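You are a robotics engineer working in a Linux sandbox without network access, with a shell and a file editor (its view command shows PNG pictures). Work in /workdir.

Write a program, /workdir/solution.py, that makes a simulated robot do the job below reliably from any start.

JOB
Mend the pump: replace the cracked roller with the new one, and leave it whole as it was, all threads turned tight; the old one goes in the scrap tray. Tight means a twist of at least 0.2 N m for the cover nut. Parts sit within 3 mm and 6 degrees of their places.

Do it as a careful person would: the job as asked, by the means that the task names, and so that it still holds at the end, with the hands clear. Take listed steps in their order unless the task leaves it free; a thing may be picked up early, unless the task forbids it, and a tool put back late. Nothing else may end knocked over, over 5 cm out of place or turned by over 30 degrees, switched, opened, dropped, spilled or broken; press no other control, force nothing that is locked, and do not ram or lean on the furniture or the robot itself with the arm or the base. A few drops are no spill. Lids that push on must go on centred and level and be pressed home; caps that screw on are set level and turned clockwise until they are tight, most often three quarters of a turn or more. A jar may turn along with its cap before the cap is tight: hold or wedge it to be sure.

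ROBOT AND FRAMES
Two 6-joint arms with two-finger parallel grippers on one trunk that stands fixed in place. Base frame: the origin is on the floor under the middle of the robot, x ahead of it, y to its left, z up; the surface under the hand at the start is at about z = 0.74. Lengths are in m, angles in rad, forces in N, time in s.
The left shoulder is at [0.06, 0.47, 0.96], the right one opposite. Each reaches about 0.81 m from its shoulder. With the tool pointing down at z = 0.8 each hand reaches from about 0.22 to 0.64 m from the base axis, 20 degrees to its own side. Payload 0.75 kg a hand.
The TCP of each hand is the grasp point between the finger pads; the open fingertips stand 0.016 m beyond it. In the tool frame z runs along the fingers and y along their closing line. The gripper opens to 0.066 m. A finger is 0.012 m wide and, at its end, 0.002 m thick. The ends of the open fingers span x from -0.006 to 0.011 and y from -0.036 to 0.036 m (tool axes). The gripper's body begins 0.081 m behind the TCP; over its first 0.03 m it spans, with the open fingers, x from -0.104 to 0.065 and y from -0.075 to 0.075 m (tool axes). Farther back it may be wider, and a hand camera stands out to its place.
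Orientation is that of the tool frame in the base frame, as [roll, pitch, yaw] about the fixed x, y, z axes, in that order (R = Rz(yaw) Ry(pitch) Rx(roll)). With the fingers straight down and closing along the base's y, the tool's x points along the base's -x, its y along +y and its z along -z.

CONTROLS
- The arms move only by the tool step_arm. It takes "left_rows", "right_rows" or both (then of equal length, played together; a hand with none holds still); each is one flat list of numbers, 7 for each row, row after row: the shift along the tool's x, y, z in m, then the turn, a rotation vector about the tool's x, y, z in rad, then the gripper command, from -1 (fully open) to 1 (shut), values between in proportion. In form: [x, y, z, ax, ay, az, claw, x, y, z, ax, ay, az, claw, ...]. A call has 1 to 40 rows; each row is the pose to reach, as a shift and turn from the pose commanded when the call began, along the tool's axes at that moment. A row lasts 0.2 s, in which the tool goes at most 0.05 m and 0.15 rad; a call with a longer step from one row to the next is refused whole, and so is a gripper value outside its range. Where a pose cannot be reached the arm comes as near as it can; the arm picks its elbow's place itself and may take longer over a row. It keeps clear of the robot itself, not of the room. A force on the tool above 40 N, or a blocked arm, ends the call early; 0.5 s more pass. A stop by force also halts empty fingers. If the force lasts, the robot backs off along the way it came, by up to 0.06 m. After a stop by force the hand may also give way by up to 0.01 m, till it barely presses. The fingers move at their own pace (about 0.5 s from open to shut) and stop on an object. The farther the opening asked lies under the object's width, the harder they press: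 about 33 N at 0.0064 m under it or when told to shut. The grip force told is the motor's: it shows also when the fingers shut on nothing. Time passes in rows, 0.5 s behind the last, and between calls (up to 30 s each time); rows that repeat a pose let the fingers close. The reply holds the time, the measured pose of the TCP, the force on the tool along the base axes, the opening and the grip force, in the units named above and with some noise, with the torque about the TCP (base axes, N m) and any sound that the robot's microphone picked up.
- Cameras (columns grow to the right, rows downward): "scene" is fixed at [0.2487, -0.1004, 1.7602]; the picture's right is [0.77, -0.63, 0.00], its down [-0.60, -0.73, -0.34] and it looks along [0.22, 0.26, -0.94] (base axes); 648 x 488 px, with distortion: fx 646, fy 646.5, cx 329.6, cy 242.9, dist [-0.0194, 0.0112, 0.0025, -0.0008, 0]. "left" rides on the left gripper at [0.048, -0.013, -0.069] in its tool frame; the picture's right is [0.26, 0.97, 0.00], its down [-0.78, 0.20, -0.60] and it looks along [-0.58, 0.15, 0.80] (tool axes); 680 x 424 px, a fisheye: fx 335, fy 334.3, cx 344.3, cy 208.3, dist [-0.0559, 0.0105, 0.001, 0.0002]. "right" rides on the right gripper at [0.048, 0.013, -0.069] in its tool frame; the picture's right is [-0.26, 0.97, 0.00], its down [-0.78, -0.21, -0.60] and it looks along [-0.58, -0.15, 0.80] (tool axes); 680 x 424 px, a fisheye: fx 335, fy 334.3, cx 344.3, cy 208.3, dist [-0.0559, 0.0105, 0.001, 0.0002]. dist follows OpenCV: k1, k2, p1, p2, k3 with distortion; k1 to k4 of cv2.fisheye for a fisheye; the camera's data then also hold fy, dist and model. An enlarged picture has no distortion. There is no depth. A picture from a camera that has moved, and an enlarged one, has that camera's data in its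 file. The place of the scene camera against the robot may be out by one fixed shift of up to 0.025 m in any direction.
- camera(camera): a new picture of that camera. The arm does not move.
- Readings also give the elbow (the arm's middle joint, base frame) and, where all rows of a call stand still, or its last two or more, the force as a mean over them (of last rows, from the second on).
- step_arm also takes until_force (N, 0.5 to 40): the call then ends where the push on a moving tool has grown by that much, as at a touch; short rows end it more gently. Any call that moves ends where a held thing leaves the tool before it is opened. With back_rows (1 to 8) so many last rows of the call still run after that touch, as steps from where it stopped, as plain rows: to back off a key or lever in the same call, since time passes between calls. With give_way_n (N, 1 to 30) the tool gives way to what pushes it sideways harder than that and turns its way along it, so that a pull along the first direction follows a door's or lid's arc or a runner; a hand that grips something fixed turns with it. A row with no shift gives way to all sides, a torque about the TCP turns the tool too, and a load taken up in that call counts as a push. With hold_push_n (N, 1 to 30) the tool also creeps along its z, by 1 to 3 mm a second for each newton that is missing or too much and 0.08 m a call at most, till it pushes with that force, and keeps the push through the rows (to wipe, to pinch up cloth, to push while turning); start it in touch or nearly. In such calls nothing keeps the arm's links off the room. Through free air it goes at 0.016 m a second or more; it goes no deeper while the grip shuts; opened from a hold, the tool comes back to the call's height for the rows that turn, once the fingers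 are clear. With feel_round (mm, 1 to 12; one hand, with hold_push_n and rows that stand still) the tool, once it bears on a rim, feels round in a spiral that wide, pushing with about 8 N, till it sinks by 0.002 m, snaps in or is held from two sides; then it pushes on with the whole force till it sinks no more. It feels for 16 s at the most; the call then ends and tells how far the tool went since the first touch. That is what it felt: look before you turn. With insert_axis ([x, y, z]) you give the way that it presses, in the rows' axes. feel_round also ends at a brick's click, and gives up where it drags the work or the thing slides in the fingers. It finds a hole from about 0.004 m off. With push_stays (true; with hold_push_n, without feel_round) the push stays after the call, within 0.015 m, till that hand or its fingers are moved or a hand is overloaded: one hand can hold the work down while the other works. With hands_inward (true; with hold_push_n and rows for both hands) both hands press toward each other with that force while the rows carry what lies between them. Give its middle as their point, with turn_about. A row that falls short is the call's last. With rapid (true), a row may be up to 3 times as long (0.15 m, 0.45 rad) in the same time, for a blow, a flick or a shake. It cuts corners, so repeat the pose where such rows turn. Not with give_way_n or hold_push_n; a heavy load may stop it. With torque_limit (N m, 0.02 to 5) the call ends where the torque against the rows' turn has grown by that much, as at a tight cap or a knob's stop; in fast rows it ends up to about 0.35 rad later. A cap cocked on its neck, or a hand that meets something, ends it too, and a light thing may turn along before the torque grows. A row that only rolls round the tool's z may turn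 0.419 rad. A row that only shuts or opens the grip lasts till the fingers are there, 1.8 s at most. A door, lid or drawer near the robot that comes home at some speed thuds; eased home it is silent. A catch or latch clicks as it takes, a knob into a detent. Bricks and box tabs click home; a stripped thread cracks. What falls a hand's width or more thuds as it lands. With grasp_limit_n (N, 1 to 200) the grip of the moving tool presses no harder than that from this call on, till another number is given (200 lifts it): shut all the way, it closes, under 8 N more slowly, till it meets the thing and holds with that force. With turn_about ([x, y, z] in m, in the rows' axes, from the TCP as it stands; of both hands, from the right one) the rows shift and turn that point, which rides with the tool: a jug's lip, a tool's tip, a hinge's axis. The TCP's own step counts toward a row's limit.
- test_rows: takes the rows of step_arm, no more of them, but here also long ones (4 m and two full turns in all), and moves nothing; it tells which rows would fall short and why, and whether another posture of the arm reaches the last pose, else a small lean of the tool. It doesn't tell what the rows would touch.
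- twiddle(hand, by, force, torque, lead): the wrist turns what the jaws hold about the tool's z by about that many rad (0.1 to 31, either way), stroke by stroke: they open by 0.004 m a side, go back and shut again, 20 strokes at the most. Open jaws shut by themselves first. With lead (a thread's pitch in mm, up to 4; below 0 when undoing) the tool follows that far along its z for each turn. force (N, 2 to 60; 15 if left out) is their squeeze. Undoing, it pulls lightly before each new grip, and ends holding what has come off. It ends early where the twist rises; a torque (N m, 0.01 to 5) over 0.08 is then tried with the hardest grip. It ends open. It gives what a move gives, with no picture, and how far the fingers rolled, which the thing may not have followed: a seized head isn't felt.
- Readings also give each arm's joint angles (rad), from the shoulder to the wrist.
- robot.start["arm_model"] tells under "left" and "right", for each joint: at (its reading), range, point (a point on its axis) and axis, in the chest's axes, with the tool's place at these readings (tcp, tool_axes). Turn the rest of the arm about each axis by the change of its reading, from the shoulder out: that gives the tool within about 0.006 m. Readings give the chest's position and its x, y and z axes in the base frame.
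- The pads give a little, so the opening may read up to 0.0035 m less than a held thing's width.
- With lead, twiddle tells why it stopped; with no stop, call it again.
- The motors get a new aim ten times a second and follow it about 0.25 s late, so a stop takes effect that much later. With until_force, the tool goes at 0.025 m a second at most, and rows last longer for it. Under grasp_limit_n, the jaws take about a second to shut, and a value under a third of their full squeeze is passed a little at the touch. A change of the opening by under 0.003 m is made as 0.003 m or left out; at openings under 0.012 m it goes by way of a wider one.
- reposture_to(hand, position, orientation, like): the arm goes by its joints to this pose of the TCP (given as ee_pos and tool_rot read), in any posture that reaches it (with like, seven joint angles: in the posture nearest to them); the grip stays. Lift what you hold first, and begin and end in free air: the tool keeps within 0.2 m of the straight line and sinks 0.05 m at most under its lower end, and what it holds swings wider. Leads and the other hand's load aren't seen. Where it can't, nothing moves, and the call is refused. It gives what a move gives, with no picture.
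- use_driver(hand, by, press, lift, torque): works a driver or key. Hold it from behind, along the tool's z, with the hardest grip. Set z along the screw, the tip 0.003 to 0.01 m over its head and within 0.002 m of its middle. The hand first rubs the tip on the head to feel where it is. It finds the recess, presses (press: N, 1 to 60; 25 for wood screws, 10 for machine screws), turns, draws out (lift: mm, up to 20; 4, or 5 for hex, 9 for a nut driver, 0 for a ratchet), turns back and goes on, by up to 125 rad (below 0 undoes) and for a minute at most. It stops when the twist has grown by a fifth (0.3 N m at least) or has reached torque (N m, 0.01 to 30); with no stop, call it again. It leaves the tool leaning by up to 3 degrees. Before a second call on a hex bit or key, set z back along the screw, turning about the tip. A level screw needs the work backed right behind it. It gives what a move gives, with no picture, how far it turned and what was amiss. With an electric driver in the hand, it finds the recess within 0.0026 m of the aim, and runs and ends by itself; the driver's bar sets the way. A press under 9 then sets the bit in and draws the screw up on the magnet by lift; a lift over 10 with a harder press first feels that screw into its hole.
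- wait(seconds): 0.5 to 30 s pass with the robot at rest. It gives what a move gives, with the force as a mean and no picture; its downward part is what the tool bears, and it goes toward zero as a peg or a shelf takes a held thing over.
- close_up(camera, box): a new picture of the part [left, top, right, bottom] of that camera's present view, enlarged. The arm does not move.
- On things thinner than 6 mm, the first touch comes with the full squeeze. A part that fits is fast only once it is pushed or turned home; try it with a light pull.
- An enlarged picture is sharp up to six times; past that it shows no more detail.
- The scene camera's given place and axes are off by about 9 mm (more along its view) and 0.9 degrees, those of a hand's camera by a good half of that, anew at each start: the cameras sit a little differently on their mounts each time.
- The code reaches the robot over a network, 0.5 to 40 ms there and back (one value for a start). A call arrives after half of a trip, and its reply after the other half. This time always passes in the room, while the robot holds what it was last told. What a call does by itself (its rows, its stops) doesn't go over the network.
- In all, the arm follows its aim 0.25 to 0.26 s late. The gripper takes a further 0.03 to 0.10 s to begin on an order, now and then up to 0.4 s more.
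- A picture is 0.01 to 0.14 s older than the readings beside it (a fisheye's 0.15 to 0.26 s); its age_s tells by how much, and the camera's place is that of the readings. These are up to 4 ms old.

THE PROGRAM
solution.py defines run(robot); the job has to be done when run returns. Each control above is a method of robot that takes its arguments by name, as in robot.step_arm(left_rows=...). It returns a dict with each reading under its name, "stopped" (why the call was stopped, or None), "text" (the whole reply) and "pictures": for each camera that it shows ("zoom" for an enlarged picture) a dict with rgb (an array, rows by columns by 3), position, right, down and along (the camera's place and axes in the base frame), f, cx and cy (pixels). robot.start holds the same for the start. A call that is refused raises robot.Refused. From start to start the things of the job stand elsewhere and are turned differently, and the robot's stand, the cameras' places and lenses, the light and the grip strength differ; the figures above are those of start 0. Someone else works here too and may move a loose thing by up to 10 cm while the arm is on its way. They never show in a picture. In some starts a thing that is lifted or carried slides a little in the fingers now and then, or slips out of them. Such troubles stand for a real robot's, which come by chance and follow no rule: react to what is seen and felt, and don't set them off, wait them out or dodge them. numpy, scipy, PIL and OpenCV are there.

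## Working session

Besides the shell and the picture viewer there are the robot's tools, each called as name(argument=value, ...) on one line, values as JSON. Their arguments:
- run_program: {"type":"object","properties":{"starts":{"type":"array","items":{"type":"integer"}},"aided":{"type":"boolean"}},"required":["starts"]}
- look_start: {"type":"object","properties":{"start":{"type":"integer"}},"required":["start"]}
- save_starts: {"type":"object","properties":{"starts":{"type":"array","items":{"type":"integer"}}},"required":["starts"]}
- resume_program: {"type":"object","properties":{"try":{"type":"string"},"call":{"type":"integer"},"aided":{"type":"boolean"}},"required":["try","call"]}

Start 0 reads:
time_s: 0.0
left_ee_pos: [0.311, 0.1689, 1.0743]
left_tool_rot: [3.13, -0.009, 3.14]
left_ft_force: [-0.2, 0.3, -1.0]
left_ft_torque: [0.0, 0.01, 0.03]
left_gripper_width: 0.066
left_gripper_force: 0.0
left_joint angles: [0.876, 0.122, 0.0, 1.37, 0.0, 1.665, 0.873]
left_elbow: [0.121, 0.3958, 1.2501]
right_ee_pos: [0.2723, -0.0953, 1.074]
right_tool_rot: [-3.128, -0.007, -3.138]
right_ft_force: [0.5, 0.4, 1.1]
right_ft_torque: [0.01, -0.01, 0.04]
right_gripper_width: 0.066
right_gripper_force: 0.0
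right_joint angles: [1.054, 0.267, 0.0, 1.171, 0.0, 1.721, 1.051]
right_elbow: [0.127, -0.3512, 1.234]
chest position: [-0.0, 0.0, 0.96]
chest axes: [[1.0, 0.0, 0.0], [0.0, 1.0, 0.0], [0.0, 0.0, 1.0]]
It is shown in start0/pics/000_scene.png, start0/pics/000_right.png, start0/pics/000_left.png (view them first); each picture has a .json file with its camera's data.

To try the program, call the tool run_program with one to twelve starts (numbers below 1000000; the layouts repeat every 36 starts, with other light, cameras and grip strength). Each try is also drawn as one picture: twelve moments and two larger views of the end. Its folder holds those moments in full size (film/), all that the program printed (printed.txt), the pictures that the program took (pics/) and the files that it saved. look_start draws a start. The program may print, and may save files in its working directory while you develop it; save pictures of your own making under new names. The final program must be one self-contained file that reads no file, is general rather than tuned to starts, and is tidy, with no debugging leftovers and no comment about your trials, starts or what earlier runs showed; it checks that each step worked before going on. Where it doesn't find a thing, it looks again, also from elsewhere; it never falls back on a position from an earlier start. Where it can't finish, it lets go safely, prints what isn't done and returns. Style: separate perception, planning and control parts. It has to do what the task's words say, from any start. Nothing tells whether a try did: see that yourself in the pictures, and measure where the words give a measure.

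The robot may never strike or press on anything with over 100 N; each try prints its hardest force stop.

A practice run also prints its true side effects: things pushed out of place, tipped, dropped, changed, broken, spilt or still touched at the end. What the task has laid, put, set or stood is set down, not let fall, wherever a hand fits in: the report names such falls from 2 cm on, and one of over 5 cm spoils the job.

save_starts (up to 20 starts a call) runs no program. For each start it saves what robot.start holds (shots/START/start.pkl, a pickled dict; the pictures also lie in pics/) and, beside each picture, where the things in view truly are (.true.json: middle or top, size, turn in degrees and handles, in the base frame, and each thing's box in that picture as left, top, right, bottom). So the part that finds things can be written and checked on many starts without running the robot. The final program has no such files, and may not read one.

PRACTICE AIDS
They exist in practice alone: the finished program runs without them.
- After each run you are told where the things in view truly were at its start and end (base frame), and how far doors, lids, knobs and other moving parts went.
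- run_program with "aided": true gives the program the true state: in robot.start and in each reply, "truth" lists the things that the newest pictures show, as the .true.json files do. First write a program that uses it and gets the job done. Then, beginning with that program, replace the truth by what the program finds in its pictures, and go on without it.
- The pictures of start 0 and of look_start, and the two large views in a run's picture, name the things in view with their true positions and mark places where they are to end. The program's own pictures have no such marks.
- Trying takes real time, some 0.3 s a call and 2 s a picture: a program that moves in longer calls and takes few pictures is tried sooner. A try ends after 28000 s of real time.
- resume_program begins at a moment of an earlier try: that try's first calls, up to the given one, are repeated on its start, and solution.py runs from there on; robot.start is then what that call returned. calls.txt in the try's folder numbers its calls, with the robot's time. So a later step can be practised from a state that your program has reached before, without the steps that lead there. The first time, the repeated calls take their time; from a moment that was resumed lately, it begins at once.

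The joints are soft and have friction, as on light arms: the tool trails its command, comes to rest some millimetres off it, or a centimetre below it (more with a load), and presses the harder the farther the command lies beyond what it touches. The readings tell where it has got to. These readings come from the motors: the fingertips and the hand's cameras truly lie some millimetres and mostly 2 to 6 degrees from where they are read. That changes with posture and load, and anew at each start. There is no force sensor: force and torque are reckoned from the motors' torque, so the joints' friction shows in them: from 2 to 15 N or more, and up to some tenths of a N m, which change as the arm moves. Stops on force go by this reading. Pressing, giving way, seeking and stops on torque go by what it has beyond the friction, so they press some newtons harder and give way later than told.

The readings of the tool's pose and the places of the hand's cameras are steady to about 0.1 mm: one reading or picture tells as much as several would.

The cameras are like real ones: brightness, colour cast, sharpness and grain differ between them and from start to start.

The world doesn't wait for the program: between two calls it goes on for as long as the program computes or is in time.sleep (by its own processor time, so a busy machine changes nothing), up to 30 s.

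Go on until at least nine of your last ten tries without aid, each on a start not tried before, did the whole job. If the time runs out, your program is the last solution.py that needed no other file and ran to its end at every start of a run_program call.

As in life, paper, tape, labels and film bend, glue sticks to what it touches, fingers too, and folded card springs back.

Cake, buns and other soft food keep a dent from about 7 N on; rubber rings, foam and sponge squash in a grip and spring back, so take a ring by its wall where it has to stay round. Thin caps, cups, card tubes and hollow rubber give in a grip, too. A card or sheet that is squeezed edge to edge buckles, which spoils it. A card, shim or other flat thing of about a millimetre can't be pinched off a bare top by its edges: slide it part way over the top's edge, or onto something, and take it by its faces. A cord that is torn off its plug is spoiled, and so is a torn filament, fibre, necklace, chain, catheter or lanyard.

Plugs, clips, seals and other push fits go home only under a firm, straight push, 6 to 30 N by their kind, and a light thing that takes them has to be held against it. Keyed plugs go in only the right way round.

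```bash
cd /workdir; ls -laR . | head -50; for f in start0/pics/*.json; do echo $f; cat $f; echo; done; nproc; free -g; python3 -V
```

```text
.:
total 16
drwxr-xr-x  4 agent agent 4096 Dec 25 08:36 .
drwxr-xr-x 22 root  root  4096 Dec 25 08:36 ..
drwxr-xr-x  2 agent agent 4096 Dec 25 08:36 pics
drwxr-xr-x  3 agent agent 4096 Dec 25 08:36 start0

./pics:
total 8
drwxr-xr-x 2 agent agent 4096 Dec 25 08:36 .
drwxr-xr-x 4 agent agent 4096 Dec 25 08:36 ..

./start0:
total 12
drwxr-xr-x 3 agent agent 4096 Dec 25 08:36 .
drwxr-xr-x 4 agent agent 4096 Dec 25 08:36 ..
drwxr-xr-x 2 agent agent 4096 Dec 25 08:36 pics

./start0/pics:
total 1188
drwxr-xr-x 2 agent agent   4096 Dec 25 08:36 .
drwxr-xr-x 3 agent agent   4096 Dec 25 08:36 ..
-rw-r--r-- 1 agent agent    271 Jan  1  1970 000_left.json
-rw-r--r-- 1 agent agent 388740 Jan  1  1970 000_left.png
-rw-r--r-- 1 agent agent    272 Jan  1  1970 000_right.json
-rw-r--r-- 1 agent agent 333599 Jan  1  1970 000_right.png
-rw-r--r-- 1 agent agent    278 Jan  1  1970 000_scene.json
-rw-r--r-- 1 agent agent 467194 Jan  1  1970 000_scene.png
start0/pics/000_left.json
{"position": [0.2636, 0.1562, 1.1434], "right": [-0.2537, 0.9671, 0.0172], "down": [0.7833, 0.195, 0.5902], "along": [0.5675, 0.1632, -0.807], "f": 335.0, "cx": 344.3, "cy": 208.3, "fy": 334.3, "dist": [-0.0559, 0.0105, 0.001, 0.0002], "model": "fisheye", "age_s": 0.175}
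start0/pics/000_right.json
{"position": [0.225, -0.0824, 1.1429], "right": [0.253, 0.9674, -0.0135], "down": [0.7826, -0.1965, 0.5907], "along": [0.5688, -0.16, -0.8068], "f": 335.0, "cx": 344.3, "cy": 208.3, "fy": 334.3, "dist": [-0.0559, 0.0105, 0.001, 0.0002], "model": "fisheye", "age_s": 0.202}
start0/pics/000_scene.json
{"position": [0.2487, -0.1004, 1.7602], "right": [0.7734, -0.6339, 0.0], "down": [-0.5961, -0.7273, -0.3402], "along": [0.2156, 0.2631, -0.9404], "f": 646.0, "cx": 329.6, "cy": 242.9, "fy": 646.5, "dist": [-0.0194, 0.0112, 0.0025, -0.0008, 0], "model": "radial", "age_s": 0.068}
2
               total        used        free      shared  buff/cache   available
Mem:               3           0           3           0           0           3
Swap:              0           0           0
Python 3.13.15
```

View /workdir/start0/pics/000_scene.png

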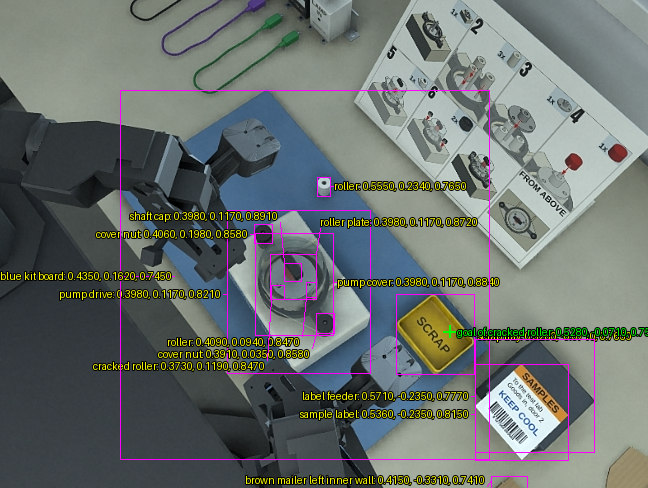

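View /workdir/start0/pics/000_right.png

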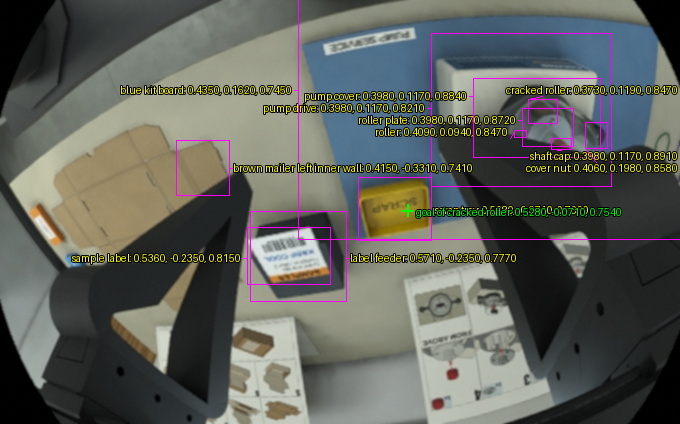

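View /workdir/start0/pics/000_left.png

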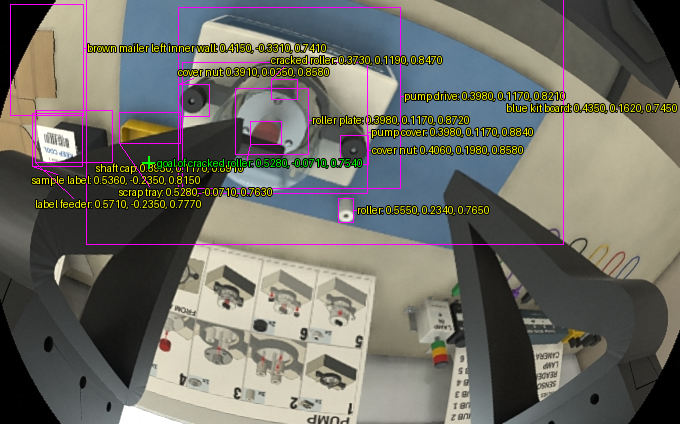

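save_starts(starts=[0,1,2,3,4,5,6,7,8,9,10,11,12,13,14,15,16,17,18,19])

```text
shots/0: start.pkl, pics/000_scene.true.json, pics/000_right.true.json, pics/000_left.true.json
shots/1: start.pkl, pics/000_scene.true.json, pics/000_right.true.json, pics/000_left.true.json
shots/2: start.pkl, pics/000_scene.true.json, pics/000_right.true.json, pics/000_left.true.json
shots/3: start.pkl, pics/000_scene.true.json, pics/000_right.true.json, pics/000_left.true.json
shots/4: start.pkl, pics/000_scene.true.json, pics/000_right.true.json, pics/000_left.true.json
shots/5: start.pkl, pics/000_scene.true.json, pics/000_right.true.json, pics/000_left.true.json
shots/6: start.pkl, pics/000_scene.true.json, pics/000_right.true.json, pics/000_left.true.json
shots/7: start.pkl, pics/000_scene.true.json, pics/000_right.true.json, pics/000_left.true.json
shots/8: start.pkl, pics/000_scene.true.json, pics/000_right.true.json, pics/000_left.true.json
shots/9: start.pkl, pics/000_scene.true.json, pics/000_right.true.json, pics/000_left.true.json
shots/10: start.pkl, pics/000_scene.true.json, pics/000_right.true.json, pics/000_left.true.json
shots/11: start.pkl, pics/000_scene.true.json, pics/000_right.true.json, pics/000_left.true.json
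shots/12: start.pkl, pics/000_scene.true.json, pics/000_right.true.json, pics/000_left.true.json
shots/13: start.pkl, pics/000_scene.true.json, pics/000_right.true.json, pics/000_left.true.json
shots/14: start.pkl, pics/000_scene.true.json, pics/000_right.true.json, pics/000_left.true.json
shots/15: start.pkl, pics/000_scene.true.json, pics/000_right.true.json, pics/000_left.true.json
shots/16: start.pkl, pics/000_scene.true.json, pics/000_right.true.json, pics/000_left.true.json
shots/17: start.pkl, pics/000_scene.true.json, pics/000_right.true.json, pics/000_left.true.json
shots/18: start.pkl, pics/000_scene.true.json, pics/000_right.true.json, pics/000_left.true.json
shots/19: start.pkl, pics/000_scene.true.json, pics/000_right.true.json, pics/000_left.true.json
```

```bash
cd /workdir; ls shots/0 shots/0/pics; python3 -c "
import json,pickle
d=json.load(open('shots/0/pics/000_scene.true.json'))
print(type(d))
for t in (d if isinstance(d,list) else d.items()): print(t)
s=pickle.load(open('shots/0/start.pkl','rb'))
for k,v in s.items():
    if k=='pictures':
        for c,p in v.items(): print(c,{a:(b.shape if a=='rgb' else b) for a,b in p.items()})
    else: print(k,v)
"; pip list 2>/dev/null
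```

```text
shots/0:
pics
start.pkl

shots/0/pics:
000_left.json
000_left.png
000_left.true.json
000_right.json
000_right.png
000_right.true.json
000_scene.json
000_scene.png
000_scene.true.json
<class 'dict'>
('time_s', 0.0)
('things', [{'name': 'pump drive', 'centre': [0.398, 0.117, 0.821], 'size': [0.21, 0.14, 0.143], 'yaw': -95.0, 'tilt': 0, 'foot_top_z': [0.75, 0.893], 'box': [227, 210, 370, 373]}, {'name': 'roller', 'centre': [0.555, 0.234, 0.765], 'size': [0.022, 0.022, 0.03], 'yaw': 161.0, 'tilt': 0, 'foot_top_z': [0.75, 0.78], 'box': [317, 177, 330, 196]}, {'name': 'roller', 'centre': [0.409, 0.094, 0.847], 'size': [0.022, 0.022, 0.03], 'yaw': -95.0, 'tilt': 0, 'foot_top_z': [0.832, 0.862], 'box': [306, 282, 316, 297]}, {'name': 'roller plate', 'centre': [0.398, 0.117, 0.872], 'size': [0.066, 0.066, 0.021], 'yaw': -95.0, 'tilt': 0, 'foot_top_z': [0.862, 0.883], 'box': [270, 254, 316, 299]}, {'name': 'pump cover', 'centre': [0.398, 0.117, 0.884], 'size': [0.19, 0.106, 0.079], 'yaw': -95.0, 'tilt': 0, 'foot_top_z': [0.845, 0.924], 'box': [255, 233, 333, 335]}, {'name': 'shaft cap', 'centre': [0.398, 0.117, 0.891], 'size': [0.024, 0.024, 0.016], 'yaw': -95.0, 'tilt': 0, 'foot_top_z': [0.883, 0.899], 'box': [284, 263, 301, 281]}, {'name': 'cover nut', 'centre': [0.406, 0.198, 0.858], 'size': [0.026, 0.026, 0.016], 'yaw': -95.0, 'tilt': 0, 'foot_top_z': [0.85, 0.866], 'box': [254, 224, 272, 243]}, {'name': 'cover nut', 'centre': [0.391, 0.035, 0.858], 'size': [0.026, 0.026, 0.016], 'yaw': -95.0, 'tilt': 0, 'foot_top_z': [0.85, 0.866], 'box': [316, 313, 334, 333]}, {'name': 'cracked roller', 'centre': [0.373, 0.119, 0.847], 'size': [0.022, 0.022, 0.03], 'yaw': -95.0, 'tilt': 0, 'foot_top_z': [0.832, 0.862], 'box': [271, 285, 284, 299]}, {'name': 'scrap', 'top': [0.528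, -0.071, 0.754], 'size': [0.094, 0.074], 'yaw': -92.0}, {'name': 'blue kit board', 'centre': [0.435, 0.162, 0.745], 'size': [0.6, 0.32, 0.01], 'yaw': -92.0, 'tilt': 0, 'foot_top_z': [0.74, 0.75], 'box': [120, 90, 489, 459]}, {'name': 'sample label', 'centre': [0.536, -0.235, 0.815], 'size': [0.095, 0.095, 0.0], 'yaw': -90.0, 'tilt': 0, 'foot_top_z': [0.814, 0.816], 'box': [475, 364, 568, 460]}, {'name': 'scrap tray', 'centre': [0.528, -0.071, 0.763], 'size': [0.1, 0.08, 0.026], 'yaw': -92.0, 'tilt': 0, 'foot_top_z': [0.75, 0.776], 'box': [396, 294, 474, 374]}, {'name': 'brown mailer left inner wall', 'centre': [0.415, -0.331, 0.741], 'handles': [[0.415, -0.308, 0.741]], 'moves': 'turns', 'axis': [1.0, 0.0, 0.0], 'pivot': [0.415, -0.362, 0.741], 'now': 0.0, 'shut_open': [90.0, 0.0], 'box': [491, 476, 527, 494]}, {'name': 'label feeder', 'centre': [0.571, -0.235, 0.777], 'size': [0.12, 0.118, 0.075], 'yaw': -90.0, 'tilt': 0, 'foot_top_z': [0.74, 0.815], 'box': [475, 339, 594, 452]}])
stopped None
text time_s: 0.0
left_ee_pos: [0.311, 0.1689, 1.0743]
left_tool_rot: [3.13, -0.009, 3.14]
left_ft_force: [-0.2, 0.3, -1.0]
left_ft_torque: [0.0, 0.01, 0.03]
left_gripper_width: 0.066
left_gripper_force: 0.0
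left_joint angles: [0.876, 0.122, 0.0, 1.37, 0.0, 1.665, 0.873]
left_elbow: [0.121, 0.3958, 1.2501]
right_ee_pos: [0.2723, -0.0953, 1.074]
right_tool_rot: [-3.128, -0.007, -3.138]
right_ft_force: [0.5, 0.4, 1.1]
right_ft_torque: [0.01, -0.01, 0.04]
right_gripper_width: 0.066
right_gripper_force: 0.0
right_joint angles: [1.054, 0.267, 0.0, 1.171, 0.0, 1.721, 1.051]
right_elbow: [0.127, -0.3512, 1.234]
chest position: [-0.0, 0.0, 0.96]
chest axes: [[1.0, 0.0, 0.0], [0.0, 1.0, 0.0], [0.0, 0.0, 1.0]]
time_s 0.0
left_ee_pos [0.311, 0.1689, 1.0743]
left_tool_rot [3.13, -0.009, 3.14]
left_ft_force [-0.2, 0.3, -1.0]
left_ft_torque [0.0, 0.01, 0.03]
left_gripper_width 0.066
left_gripper_force 0.0
left_joint angles [0.876, 0.122, 0.0, 1.37, 0.0, 1.665, 0.873]
left_elbow [0.121, 0.3958, 1.2501]
right_ee_pos [0.2723, -0.0953, 1.074]
right_tool_rot [-3.128, -0.007, -3.138]
right_ft_force [0.5, 0.4, 1.1]
right_ft_torque [0.01, -0.01, 0.04]
right_gripper_width 0.066
right_gripper_force 0.0
right_joint angles [1.054, 0.267, 0.0, 1.171, 0.0, 1.721, 1.051]
right_elbow [0.127, -0.3512, 1.234]
chest position [-0.0, 0.0, 0.96]
chest axes [[1.0, 0.0, 0.0], [0.0, 1.0, 0.0], [0.0, 0.0, 1.0]]
scene {'position': array([ 0.2487, -0.1004,  1.7602]), 'right': array([ 0.7734, -0.6339,  0.    ]), 'down': array([-0.5961, -0.7273, -0.3402]), 'along': array([ 0.2156,  0.2631, -0.9404]), 'f': 646.0, 'cx': 329.6, 'cy': 242.9, 'fy': 646.5, 'dist': array([-0.0194,  0.0112,  0.0025, -0.0008,  0.    ]), 'model': 'radial', 'age_s': 0.068, 'rgb': (488, 648, 3)}
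right {'position': array([ 0.225 , -0.0824,  1.1429]), 'right': array([ 0.253 ,  0.9674, -0.0135]), 'down': array([ 0.7826, -0.1965,  0.5907]), 'along': array([ 0.5688, -0.16  , -0.8068]), 'f': 335.0, 'cx': 344.3, 'cy': 208.3, 'fy': 334.3, 'dist': array([-0.0559,  0.0105,  0.001 ,  0.0002]), 'model': 'fisheye', 'age_s': 0.202, 'rgb': (424, 680, 3)}
left {'position': array([0.2636, 0.1562, 1.1434]), 'right': array([-0.2537,  0.9671,  0.0172]), 'down': array([0.7833, 0.195 , 0.5902]), 'along': array([ 0.5675,  0.1632, -0.807 ]), 'f': 335.0, 'cx': 344.3, 'cy': 208.3, 'fy': 334.3, 'dist': array([-0.0559,  0.0105,  0.001 ,  0.0002]), 'model': 'fisheye', 'age_s': 0.175, 'rgb': (424, 680, 3)}
arm_model {'left': {'at': [0.87598, 0.12305, 0.0, 1.36921, -0.00017, 1.66522, 0.87266], 'range': [[-3.05433, 3.05433], [-1.81514, 1.22173], [0.0, 0.0], [0.03491, 3.10669], [-3.05433, 3.05433], [-1.8326, 2.19911], [-3.05433, 3.05433]], 'point': [[0.06, 0.47, -0.0481], [0.06, 0.47, 0.0], [0.06, 0.47, 0.0], [0.1214, 0.3963, 0.2904], [0.2491, 0.2432, 0.3061], [0.3129, 0.1666, 0.314], [0.3118, 0.1679, 0.2092]], 'axis': [[0.0, 0.0, -1.0], [0.7682, 0.6403, 0.0], [0.0, 0.0, 0.0], [0.7682, 0.6403, 0.0], [-0.6383, 0.7658, -0.0785], [0.7681, 0.6403, 0.0002], [0.0099, -0.0122, 0.9999]], 'slides': [False, False, False, False, False, False, False], 'tcp': [0.311, 0.169, 0.1143], 'tool_axes': [[-1.0, 0.0024, 0.0092], [0.0025, 0.9999, 0.0122], [-0.0091, 0.0122, -0.9999]]}, 'right': {'at': [1.05505, 0.26669, 0.0, 1.17077, 0.0007, 1.72002, 1.05139], 'range': [[-3.05433, 3.05433], [-1.81514, 1.22173], [0.0, 0.0], [0.03491, 3.10669], [-3.05433, 3.05433], [-1.8326, 2.19911], [-3.05433, 3.05433]], 'point': [[0.06, -0.47, -0.048], [0.06, -0.47, 0.0], [0.06, -0.47, 0.0], [0.1273, -0.3512, 0.2737], [0.2251, -0.1788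, 0.3003], [0.274, -0.0926, 0.3135], [0.2731, -0.094, 0.2088]], 'axis': [[0.0, 0.0, 1.0], [-0.8699, 0.4933, 0.0], [0.0, 0.0, 0.0], [-0.8699, 0.4933, 0.0], [0.4889, 0.8622, 0.1328], [-0.8699, 0.4932, 0.0007], [-0.0085, -0.0136, -0.9999]], 'slides': [False, False, False, False, False, False, False], 'tcp': [0.2724, -0.0953, 0.1138], 'tool_axes': [[-1.0, -0.0028, 0.0077], [-0.003, 0.9999, -0.0136], [-0.0077, -0.0136, -0.9999]]}}
```

save_starts(starts=[20,21,22,23,24,25,26,27,28,29,30,31,32,33,34,35])

```text
shots/20: start.pkl, pics/000_scene.true.json, pics/000_right.true.json, pics/000_left.true.json
shots/21: start.pkl, pics/000_scene.true.json, pics/000_right.true.json, pics/000_left.true.json
shots/22: start.pkl, pics/000_scene.true.json, pics/000_right.true.json, pics/000_left.true.json
shots/23: start.pkl, pics/000_scene.true.json, pics/000_right.true.json, pics/000_left.true.json
shots/24: start.pkl, pics/000_scene.true.json, pics/000_right.true.json, pics/000_left.true.json
shots/25: start.pkl, pics/000_scene.true.json, pics/000_right.true.json, pics/000_left.true.json
shots/26: start.pkl, pics/000_scene.true.json, pics/000_right.true.json, pics/000_left.true.json
shots/27: start.pkl, pics/000_scene.true.json, pics/000_right.true.json, pics/000_left.true.json
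shots/28: start.pkl, pics/000_scene.true.json, pics/000_right.true.json, pics/000_left.true.json
shots/29: start.pkl, pics/000_scene.true.json, pics/000_right.true.json, pics/000_left.true.json
shots/30: start.pkl, pics/000_scene.true.json, pics/000_right.true.json, pics/000_left.true.json
shots/31: start.pkl, pics/000_scene.true.json, pics/000_right.true.json, pics/000_left.true.json
shots/32: start.pkl, pics/000_scene.true.json, pics/000_right.true.json, pics/000_left.true.json
shots/33: start.pkl, pics/000_scene.true.json, pics/000_right.true.json, pics/000_left.true.json
shots/34: start.pkl, pics/000_scene.true.json, pics/000_right.true.json, pics/000_left.true.json
shots/35: start.pkl, pics/000_scene.true.json, pics/000_right.true.json, pics/000_left.true.json
```

```bash
cd /workdir; cat > lay.py <<'E'
import json,pickle,numpy as np
for s in range(36):
    T={}
    for c in ['scene','left','right']:
        for t in json.load(open(f'shots/{s}/pics/000_{c}.true.json'))['things']:
            k=(t['name'],tuple(t.get('centre',t.get('top',[]))))
            T[k]=t
    g=lambda n:[t for k,t in T.items() if k[0]==n]
    p=g('pump drive')[0]
    sp=[t for t in g('roller') if t['centre'][2]<p['centre'][2]-0.02]
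    cr=g('cracked roller')
    b=g('blue kit board')
    a=None
    if cr:
        d=np.array(cr[0]['centre'])-p['centre']; a=round((np.degrees(np.arctan2(d[1],d[0]))-p['yaw'])%360)
    print(s,'pump',p['centre'],p['yaw'],'spare',[t['centre'][:2] for t in sp],'tray',[t['centre'][:2] for t in g('scrap tray')],'crk',a,'board',b[0]['centre'][:2],b[0]['yaw'], 'pl',[t['yaw'] for t in g('roller plate')])
E
python3 lay.py; python3 -c "
import cv2,scipy,numpy,PIL;print(cv2.__version__,scipy.__version__,numpy.__version__)"; python3 -c "import matplotlib" ; python3 -c "import mujoco"; which gcc g++
```

```text
0 pump [0.398, 0.117, 0.821] -95.0 spare [[0.555, 0.234]] tray [[0.528, -0.071]] crk 270 board [0.435, 0.162] -92.0 pl [-95.0]
4.12.0 1.16.1 2.3.5Traceback (most recent call last):
  File "/workdir/lay.py", line 16, in <module>
    print(s,'pump',p['centre'],p['yaw'],'spare',[t['centre'][:2] for t in sp],'tray',[t['centre'][:2] for t in g('scrap tray')],'crk',a,'board',b[0]['centre'][:2],b[0]['yaw'], 'pl',[t['yaw'] for t in g('roller plate')])
                                                                                                                                                ~^^^
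IndexError: list index out of range
Traceback (most recent call last):
  File "<string>", line 1, in <module>
    import matplotlib
ModuleNotFoundError: No module named 'matplotlib'
which: no gcc in (/usr/local/sbin:/usr/local/bin:/usr/sbin:/usr/bin:/sbin:/bin)
which: no g++ in (/usr/local/sbin:/usr/local/bin:/usr/sbin:/usr/bin:/sbin:/bin)
```

```bash
cd /workdir; cat > lay.py <<'E'
import json,pickle,numpy as np
for s in range(36):
    T={}
    for c in ['scene','left','right']:
        for t in json.load(open(f'shots/{s}/pics/000_{c}.true.json'))['things']:
            k=(t['name'],tuple(t.get('centre',t.get('top',[]))))
            T[k]=t
    g=lambda n:[t for k,t in T.items() if k[0]==n]
    p=g('pump drive')[0]
    sp=[t for t in g('roller') if t['centre'][2]<p['centre'][2]-0.02]
    cr=g('cracked roller')
    b=[t for k,t in T.items() if 'board' in k[0]]
    a=None
    if cr:
        d=np.array(cr[0]['centre'])-p['centre']; a=round((np.degrees(np.arctan2(d[1],d[0]))-p['yaw'])%360)
    print(s,p['centre'],p['yaw'],p['size'],'sp',[t['centre'][:2] for t in sp],'tray',[t['centre'][:2] for t in g('scrap tray')],'crk',a,[(x['name'][:5],x['centre'][:2],x['yaw']) for x in b], [t['yaw'] for t in g('roller plate')])
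E
python3 lay.py
python3 - <<'E'
import pickle,numpy as np,cv2
ims=[]
for s in range(12):
    d=pickle.load(open(f'/workdir/shots/{s}/start.pkl','rb'))
    ims.append(cv2.resize(d['pictures']['scene']['rgb'],(486,366),interpolation=cv2.INTER_AREA))
m=np.vstack([np.hstack(ims[i*4:i*4+4]) for i in range(3)])
cv2.imwrite('/workdir/m.png',m[:,:,::-1])
E
```

```text
0 [0.398, 0.117, 0.821] -95.0 [0.21, 0.14, 0.143] sp [[0.555, 0.234]] tray [[0.528, -0.071]] crk 270 [('blue ', [0.435, 0.162], -92.0)] [-95.0]
1 [0.405, 0.22, 0.821] -95.0 [0.21, 0.14, 0.143] sp [[0.448, 0.36]] tray [] crk 270 [] [-95.0]
2 [0.445, 0.219, 0.821] -100.0 [0.21, 0.14, 0.143] sp [[0.292, 0.298]] tray [[0.489, -0.024]] crk 271 [('blue ', [0.379, 0.201], -87.0)] [-100.0]
3 [0.412, 0.244, 0.821] -85.0 [0.21, 0.14, 0.143] sp [[0.53, 0.39]] tray [[0.509, 0.004]] crk 270 [('blue ', [0.421, 0.239], -93.0)] [-85.0]
4 [0.37, 0.197, 0.821] -99.0 [0.21, 0.14, 0.143] sp [[0.337, 0.4]] tray [[0.512, -0.025]] crk 270 [('blue ', [0.42, 0.209], -92.0)] [-99.0]
5 [0.37, 0.146, 0.821] -83.0 [0.21, 0.14, 0.143] sp [[0.306, 0.347]] tray [[0.516, -0.037]] crk 270 [('blue ', [0.378, 0.172], -80.0)] [-83.0]
6 [0.35, 0.122, 0.821] -95.0 [0.21, 0.14, 0.143] sp [[0.398, 0.359]] tray [[0.447, -0.071]] crk 270 [('blue ', [0.373, 0.168], -96.0)] [-95.0]
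7 [0.435, 0.162, 0.821] -69.0 [0.21, 0.14, 0.143] sp [[0.38, 0.322]] tray [[0.524, -0.029]] crk 272 [('blue ', [0.429, 0.204], -91.0)] [-69.0]
8 [0.423, 0.076, 0.821] -64.0 [0.21, 0.14, 0.143] sp [[0.553, 0.238]] tray [] crk 270 [('blue ', [0.48, 0.124], -85.0)] [-64.0]
9 [0.391, 0.104, 0.821] -101.0 [0.21, 0.14, 0.143] sp [[0.407, 0.385]] tray [[0.555, 0.089]] crk 270 [('blue ', [0.434, 0.151], -92.0)] [-101.0]
10 [0.431, 0.164, 0.821] -86.0 [0.21, 0.14, 0.143] sp [[0.519, 0.314]] tray [[0.495, -0.037]] crk 271 [('blue ', [0.406, 0.198], -93.0)] [-86.0]
11 [0.486, 0.133, 0.821] -101.0 [0.21, 0.14, 0.143] sp [[0.428, 0.31]] tray [[0.484, -0.054]] crk 272 [('blue ', [0.436, 0.106], -95.0)] [-101.0]
12 [0.384, 0.051, 0.821] -74.0 [0.21, 0.14, 0.143] sp [[0.527, 0.144]] tray [[0.548, -0.09]] crk 270 [('blue ', [0.437, 0.135], -87.0)] [-74.0]
13 [0.421, 0.344, 0.821] -102.0 [0.21, 0.14, 0.143] sp [[0.286, 0.413]] tray [] crk 269 [] [-102.0]
14 [0.394, 0.111, 0.821] -56.0 [0.21, 0.14, 0.143] sp [[0.442, 0.295]] tray [[0.506, -0.104]] crk 271 [('blue ', [0.396, 0.121], -87.0)] [-56.0]
15 [0.402, 0.078, 0.821] -95.0 [0.21, 0.14, 0.143] sp [[0.281, 0.22]] tray [[0.471, -0.126]] crk 270 [('blue ', [0.359, 0.001], -90.0)] [-95.0]
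16 [0.433, 0.153, 0.821] -86.0 [0.21, 0.14, 0.143] sp [[0.297, 0.183]] tray [[0.49, -0.049]] crk 271 [('blue ', [0.37, 0.171], -85.0)] [-86.0]
17 [0.433, 0.292, 0.821] -89.0 [0.21, 0.14, 0.143] sp [[0.414, 0.109]] tray [] crk 271 [] [-89.0]
18 [0.432, 0.118, 0.821] -87.0 [0.21, 0.14, 0.143] sp [[0.558, 0.145]] tray [[0.554, -0.117]] crk 269 [('blue ', [0.474, 0.121], -95.0)] [-87.0]
19 [0.364, 0.185, 0.821] -85.0 [0.21, 0.14, 0.143] sp [[0.566, 0.093]] tray [[0.519, 0.023]] crk 270 [('blue ', [0.436, 0.175], -91.0)] [-85.0]
20 [0.398, 0.103, 0.821] -99.0 [0.21, 0.14, 0.143] sp [[0.299, 0.26]] tray [[0.433, -0.083]] crk 270 [('blue ', [0.35, 0.154], -94.0)] [-99.0]
21 [0.467, 0.194, 0.821] -103.0 [0.21, 0.14, 0.143] sp [[0.334, 0.228]] tray [[0.522, -0.017]] crk 269 [('blue ', [0.416, 0.21], -89.0)] [-103.0]
22 [0.327, 0.134, 0.821] -91.0 [0.21, 0.14, 0.143] sp [[0.363, 0.324]] tray [[0.504, 0.099]] crk 269 [('blue ', [0.385, 0.119], -93.0)] [-91.0]
23 [0.426, 0.2, 0.821] -101.0 [0.21, 0.14, 0.143] sp [[0.273, 0.165]] tray [[0.406, -0.02]] crk 272 [('blue ', [0.358, 0.125], -92.0)] [-101.0]
24 [0.414, 0.143, 0.821] -93.0 [0.21, 0.14, 0.143] sp [[0.514, 0.138]] tray [[0.52, -0.049]] crk 268 [('blue ', [0.427, 0.183], -92.0)] [-93.0]
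25 [0.362, 0.18, 0.821] -86.0 [0.21, 0.14, 0.143] sp [[0.546, 0.308]] tray [[0.529, -0.044]] crk 271 [('blue ', [0.429, 0.186], -90.0)] [-86.0]
26 [0.358, 0.18, 0.821] -98.0 [0.21, 0.14, 0.143] sp [[0.475, 0.187]] tray [] crk 271 [] [-98.0]
27 [0.382, 0.079, 0.821] -60.0 [0.21, 0.14, 0.143] sp [[0.32, 0.286]] tray [[0.521, -0.124]] crk 269 [('blue ', [0.415, 0.103], -88.0)] [-60.0]
28 [0.503, 0.145, 0.821] -46.0 [0.21, 0.14, 0.143] sp [[0.494, 0.387]] tray [] crk 269 [('blue ', [0.497, 0.18], -88.0)] [-46.0]
29 [0.411, 0.033, 0.821] -114.0 [0.21, 0.14, 0.143] sp [[0.28, 0.18]] tray [[0.471, -0.158]] crk 270 [('blue ', [0.381, 0.076], -92.0)] [-114.0]
30 [0.511, 0.286, 0.821] -76.0 [0.21, 0.14, 0.143] sp [[0.376, 0.204]] tray [] crk 269 [] [-76.0]
31 [0.402, 0.034, 0.821] -127.0 [0.21, 0.14, 0.143] sp [[0.264, 0.285]] tray [[0.475, -0.155]] crk 270 [('blue ', [0.36, 0.068], -86.0)] [-127.0]
32 [0.461, 0.22, 0.821] -90.0 [0.21, 0.14, 0.143] sp [[0.39, 0.041]] tray [] crk 268 [] [-90.0]
33 [0.384, 0.177, 0.821] -91.0 [0.21, 0.14, 0.143] sp [[0.412, 0.511]] tray [] crk 271 [] [-91.0]
34 [0.359, 0.118, 0.821] -76.0 [0.21, 0.14, 0.143] sp [[0.506, 0.119]] tray [[0.521, -0.064]] crk 270 [('blue ', [0.421, 0.166], -90.0)] [-76.0]
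35 [0.429, 0.073, 0.821] -69.0 [0.21, 0.14, 0.143] sp [[0.574, 0.094]] tray [[0.543, -0.119]] crk 270 [('blue ', [0.454, 0.116], -93.0)] [-69.0]
```

View /workdir/m.png

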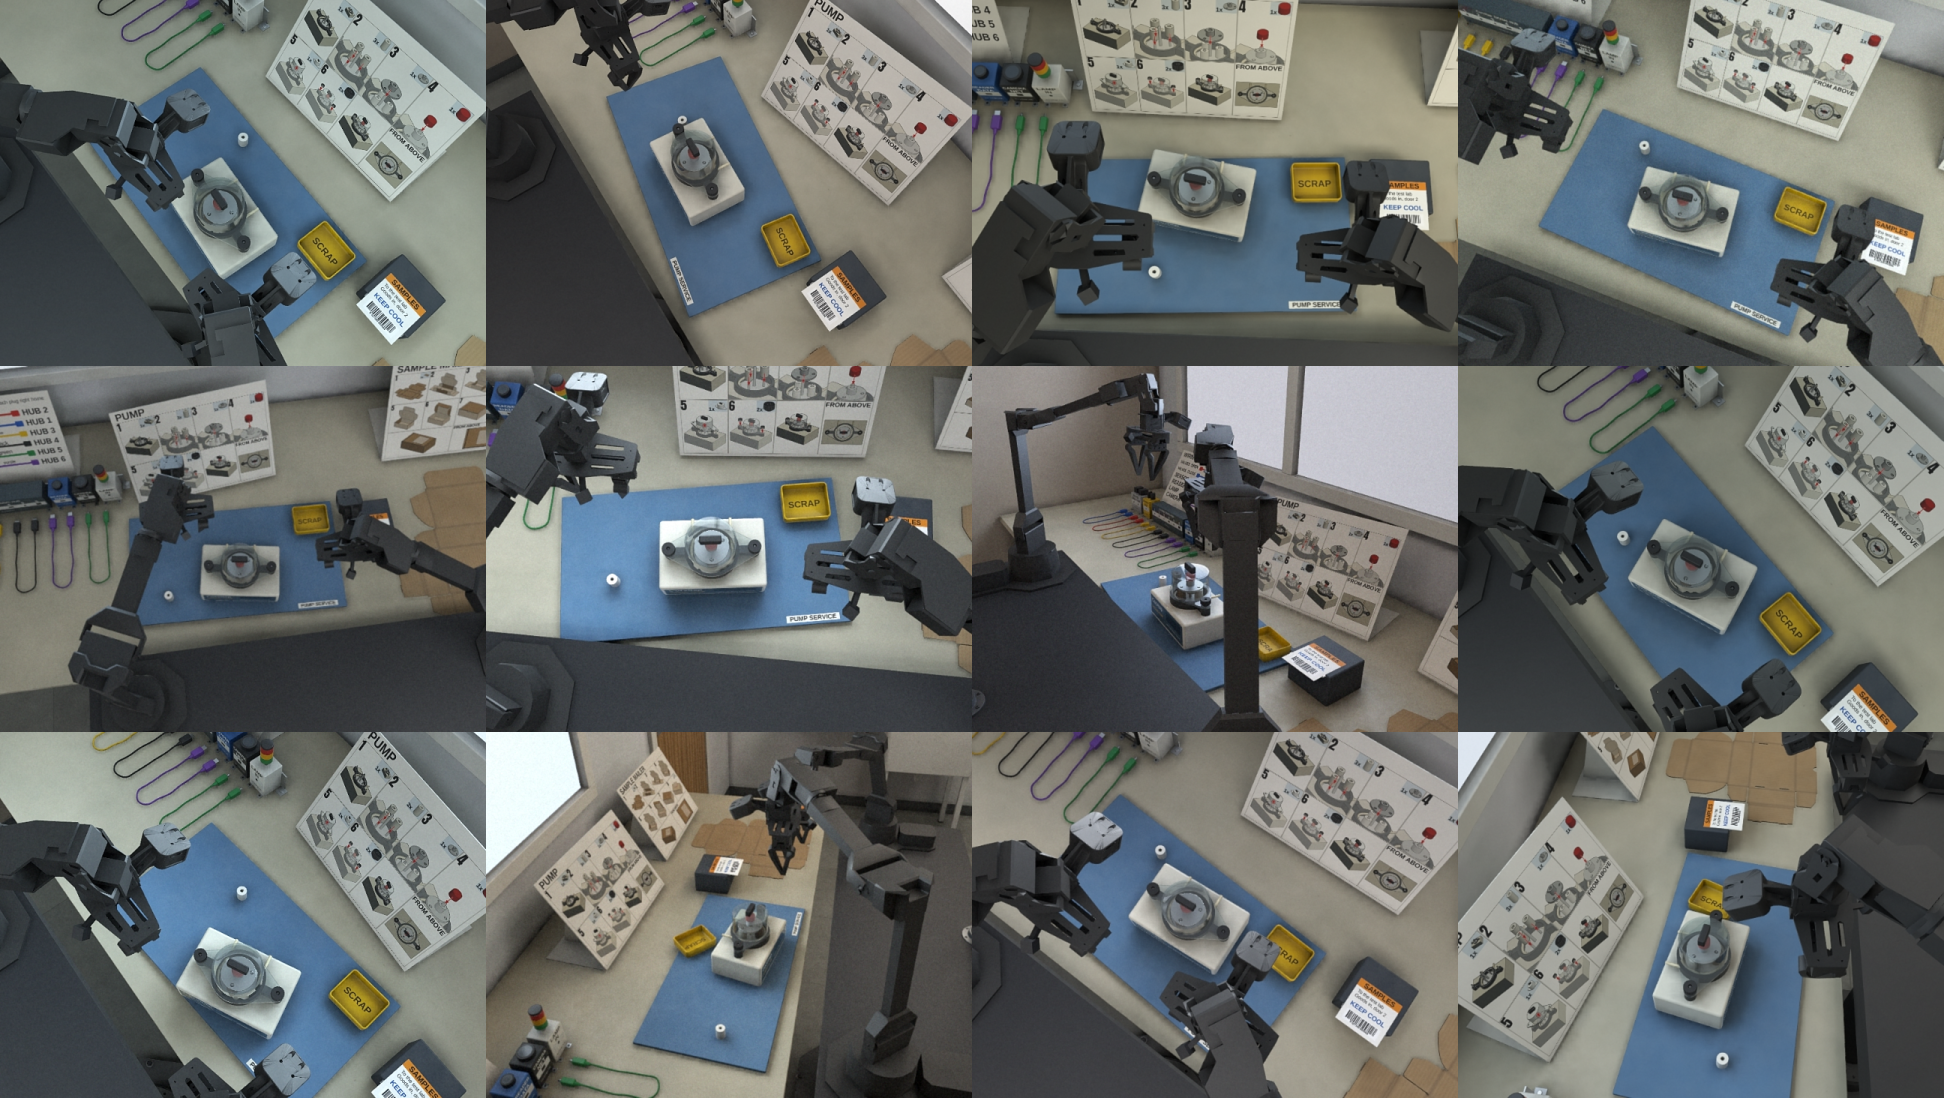

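```bash
cd /workdir; python3 - <<'E'
import pickle,numpy as np,cv2
ims=[]
for s in range(12,36):
    d=pickle.load(open(f'/workdir/shots/{s}/start.pkl','rb'))
    ims.append(cv2.resize(d['pictures']['scene']['rgb'],(324,244),interpolation=cv2.INTER_AREA))
m=np.vstack([np.hstack(ims[i*6:i*6+6]) for i in range(4)])
cv2.imwrite('/workdir/m.png',m[:,:,::-1])
for s in range(0,36,3):
    d=pickle.load(open(f'/workdir/shots/{s}/start.pkl','rb'))
    print(s,d['left_ee_pos'],d['right_ee_pos'],d['chest position'],d['arm_model']['left']['point'][1],d['pictures']['left']['f'],d['pictures']['left']['rgb'].shape,d['pictures']['scene']['rgb'].shape)
E
cat > solution.py <<'E'
def run(robot):
    r=robot.close_up(camera='scene',box=[180,0,440,160])
    print(r['text']); print({k:v for k,v in r['pictures']['zoom'].items() if k!='rgb'}, r['pictures']['zoom']['rgb'].shape)
    r=robot.close_up(camera='scene',box=[240,0,350,80])
    r=robot.close_up(camera='scene',box=[340,0,450,80])
    r=robot.close_up(camera='scene',box=[220,180,380,320])
    print(dir(robot))
E
```

```text
0 [0.311, 0.1689, 1.0743] [0.2723, -0.0953, 1.074] [-0.0, 0.0, 0.96] [0.06, 0.47, 0.0] 335.0 (424, 680, 3) (488, 648, 3)
3 [0.3725, 0.4632, 1.1045] [0.2879, -0.0164, 1.0728] [-0.0, -0.0002, 0.96] [0.06, 0.47, 0.0] 335.0 (424, 680, 3) (488, 648, 3)
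6 [0.2884, 0.2049, 1.15] [0.2799, -0.0702, 1.0734] [-0.0001, -0.0, 0.9599] [0.06, 0.47, 0.0] 335.0 (424, 680, 3) (488, 648, 3)
9 [0.2999, 0.1876, 1.1322] [0.2839, -0.0495, 1.0727] [0.0001, 0.0001, 0.9599] [0.06, 0.47, 0.0] 335.0 (424, 680, 3) (488, 648, 3)
12 [0.2627, 0.1205, 1.0745] [0.2669, -0.1098, 1.0737] [0.0001, -0.0001, 0.96] [0.06, 0.47, 0.0] 335.0 (424, 680, 3) (488, 648, 3)
15 [0.3128, 0.1649, 1.1028] [0.2689, -0.1047, 1.0741] [-0.0001, 0.0001, 0.9599] [0.06, 0.47, 0.0] 335.0 (424, 680, 3) (488, 648, 3)
18 [0.2999, 0.1873, 1.113] [0.2744, -0.0893, 1.0736] [-0.0001, 0.0001, 0.96] [0.06, 0.47, 0.0] 335.0 (424, 680, 3) (488, 648, 3)
21 [0.3819, 0.2776, 1.0743] [0.285, -0.0444, 1.0734] [-0.0, -0.0, 0.96] [0.06, 0.47, 0.0] 335.0 (424, 680, 3) (488, 648, 3)
24 [0.3016, 0.1851, 1.075] [0.2837, -0.0531, 1.0737] [-0.0001, 0.0, 0.9601] [0.06, 0.47, 0.0] 335.0 (424, 680, 3) (488, 648, 3)
27 [0.3104, 0.1695, 1.0746] [0.2757, -0.0829, 1.0733] [-0.0, -0.0001, 0.9601] [0.06, 0.47, 0.0] 335.0 (424, 680, 3) (488, 648, 3)
30 [0.2873, 0.3469, 1.1973] [0.3957, -0.4711, 1.0356] [-0.0001, 0.0001, 0.9601] [0.06, 0.47, 0.0] 335.0 (424, 680, 3) (488, 648, 3)
33 [0.3464, 0.3842, 1.1239] [0.3958, -0.4709, 1.0355] [-0.0002, -0.0, 0.9601] [0.06, 0.47, 0.0] 335.0 (424, 680, 3) (488, 648, 3)
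```

View /workdir/m.png

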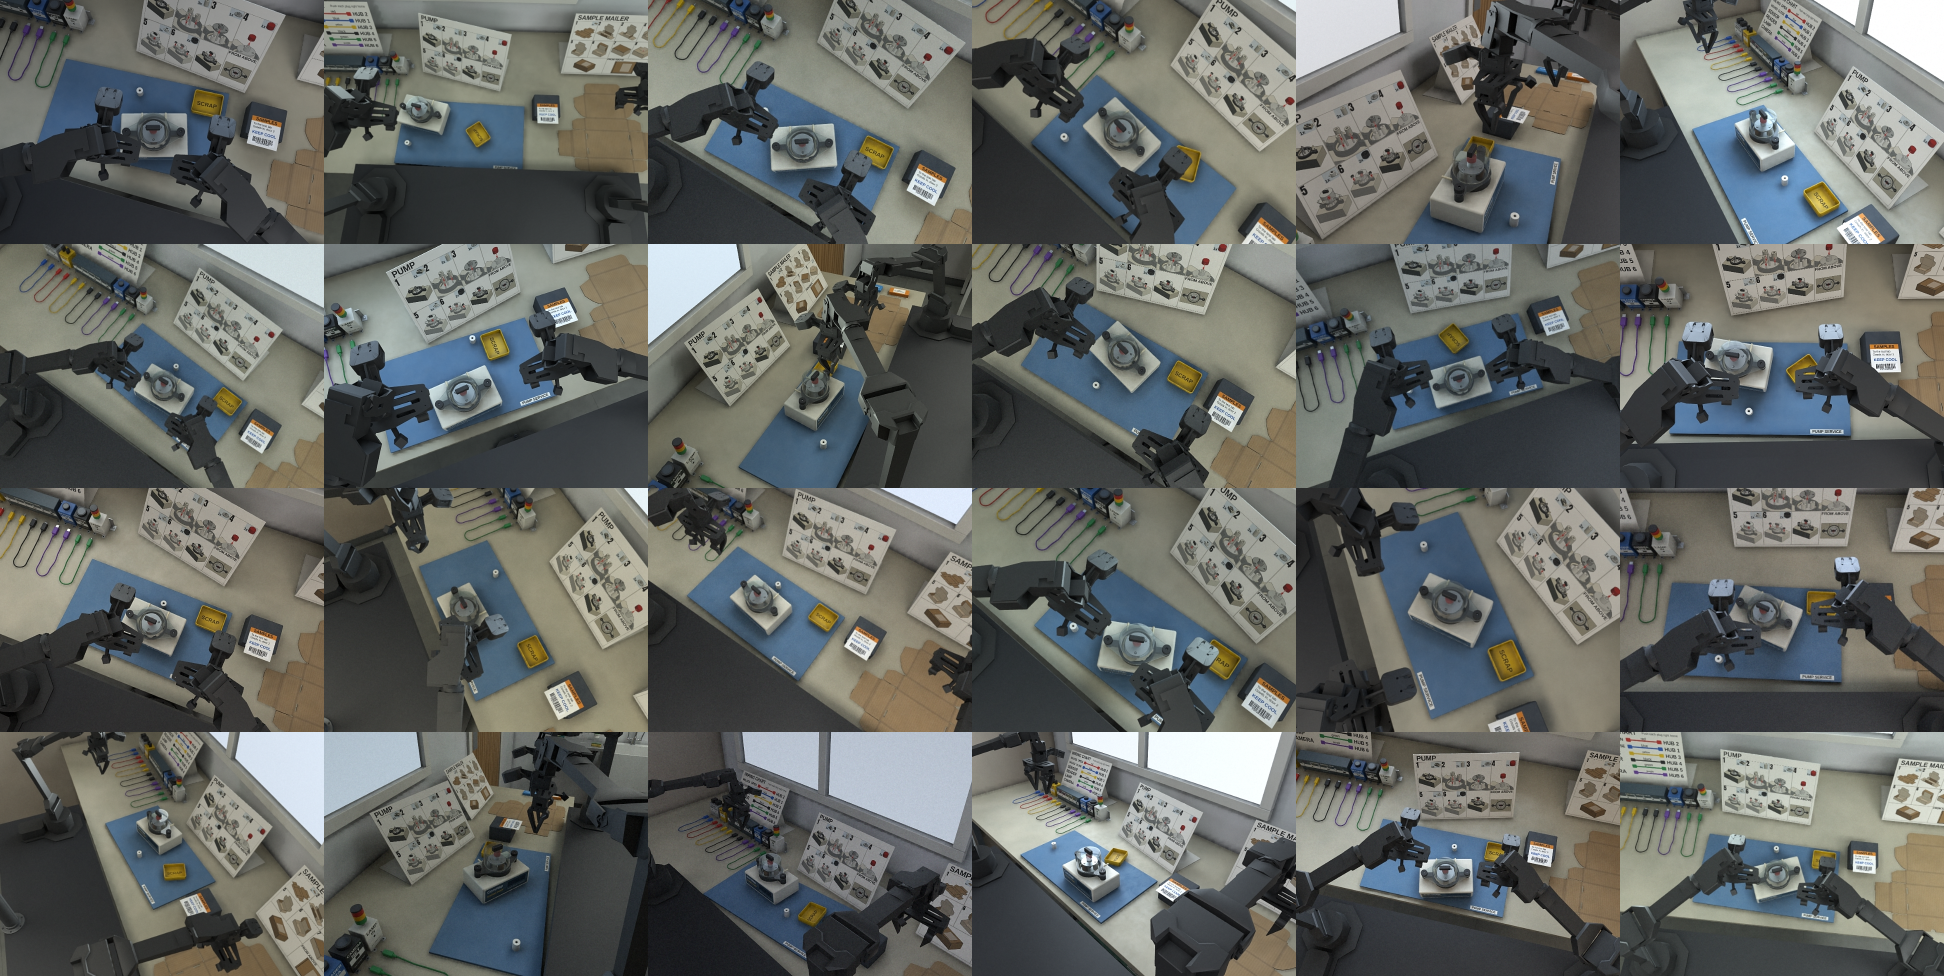

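run_program(starts=[2], aided=true)

```text
start 2: the program ran to its end; ended at 0 s after 4 calls; force stops 0; side effects: none; picture: runs/003_start2/film.png
truly, at the start (base frame, m): pump drive middle [0.445, 0.219, 0.821], turned -100.0 degrees; roller middle [0.292, 0.298, 0.765], turned 85.0 degrees; roller middle [0.454, 0.195, 0.847], turned -100.0 degrees; roller plate middle [0.445, 0.219, 0.872], turned -100.0 degrees; pump cover middle [0.445, 0.219, 0.884], turned -100.0 degrees; shaft cap middle [0.445, 0.219, 0.891], turned -100.0 degrees; cover nut middle [0.459, 0.299, 0.858], turned -100.0 degrees; cover nut middle [0.432, 0.138, 0.858], turned -100.0 degrees; cracked roller middle [0.421, 0.223, 0.847], turned -100.0 degrees; scrap top [0.489, -0.024, 0.754], turned -87.0 degrees; sample label middle [0.436, -0.185, 0.815], turned -90.0 degrees; scrap tray middle [0.489, -0.024, 0.763], turned -87.0 degrees; blue kit board middle [0.379, 0.201, 0.745], turned -87.0 degrees; label feeder middle [0.471, -0.185, 0.777], turned -90.0 degrees; brown mailer left inner wall middle [0.315, -0.281, 0.741], turned to 0.0 degrees (shut 90.0, open 0.0)
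truly, at the end (base frame, m): pump drive middle [0.445, 0.219, 0.821], turned -100.0 degrees; roller middle [0.292, 0.298, 0.765], turned 85.0 degrees; roller middle [0.454, 0.195, 0.847], turned -100.0 degrees; roller middle [0.461, 0.238, 0.847], turned -100.0 degrees; roller plate middle [0.445, 0.219, 0.872], turned -100.0 degrees; pump cover middle [0.445, 0.219, 0.884], turned -100.0 degrees; shaft cap middle [0.445, 0.219, 0.891], turned -100.0 degrees; cover nut middle [0.459, 0.299, 0.858], turned -100.0 degrees; cover nut middle [0.432, 0.138, 0.858], turned -100.0 degrees; cracked roller middle [0.421, 0.223, 0.847], turned -100.0 degrees; scrap top [0.489, -0.024, 0.754], turned -87.0 degrees; sample label middle [0.436, -0.185, 0.815], turned -90.0 degrees; scrap tray middle [0.489, -0.024, 0.763], turned -87.0 degrees; blue kit board middle [0.379, 0.201, 0.745], turned -87.0 degrees; label feeder middle [0.471, -0.185, 0.777], turned -90.0 degrees; brown mailer left inner wall middle [0.315, -0.281, 0.741], turned to 0.0 degrees (shut 90.0, open 0.0)
truly, parts that move: brown mailer left inner wall turns from 90 (shut) to 0 (open) degrees: 0 at the start, 0 to 0 on the way, 0 at the end
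2.48 times; it has an f, cx and cy of its own
{'position': array([0.198 , 0.1639, 1.7596]), 'right': array([ 0.0312, -0.9995,  0.    ]), 'down': array([-0.9705, -0.0303, -0.2394]), 'along': array([ 0.2393,  0.0075, -0.9709]), 'f': 1602.2, 'cx': 372.4, 'cy': 623.9, 'age_s': 0.073} (488, 648, 3)
['Refused', '__class__', '__delattr__', '__dict__', '__dir__', '__doc__', '__eq__', '__firstlineno__', '__format__', '__ge__', '__getattr__', '__getattribute__', '__getstate__', '__gt__', '__hash__', '__init__', '__init_subclass__', '__le__', '__lt__', '__module__', '__ne__', '__new__', '__reduce__', '__reduce_ex__', '__repr__', '__setattr__', '__sizeof__', '__static_attributes__', '__str__', '__subclasshook__', '__weakref__', '_answer', '_n', 'start']
```

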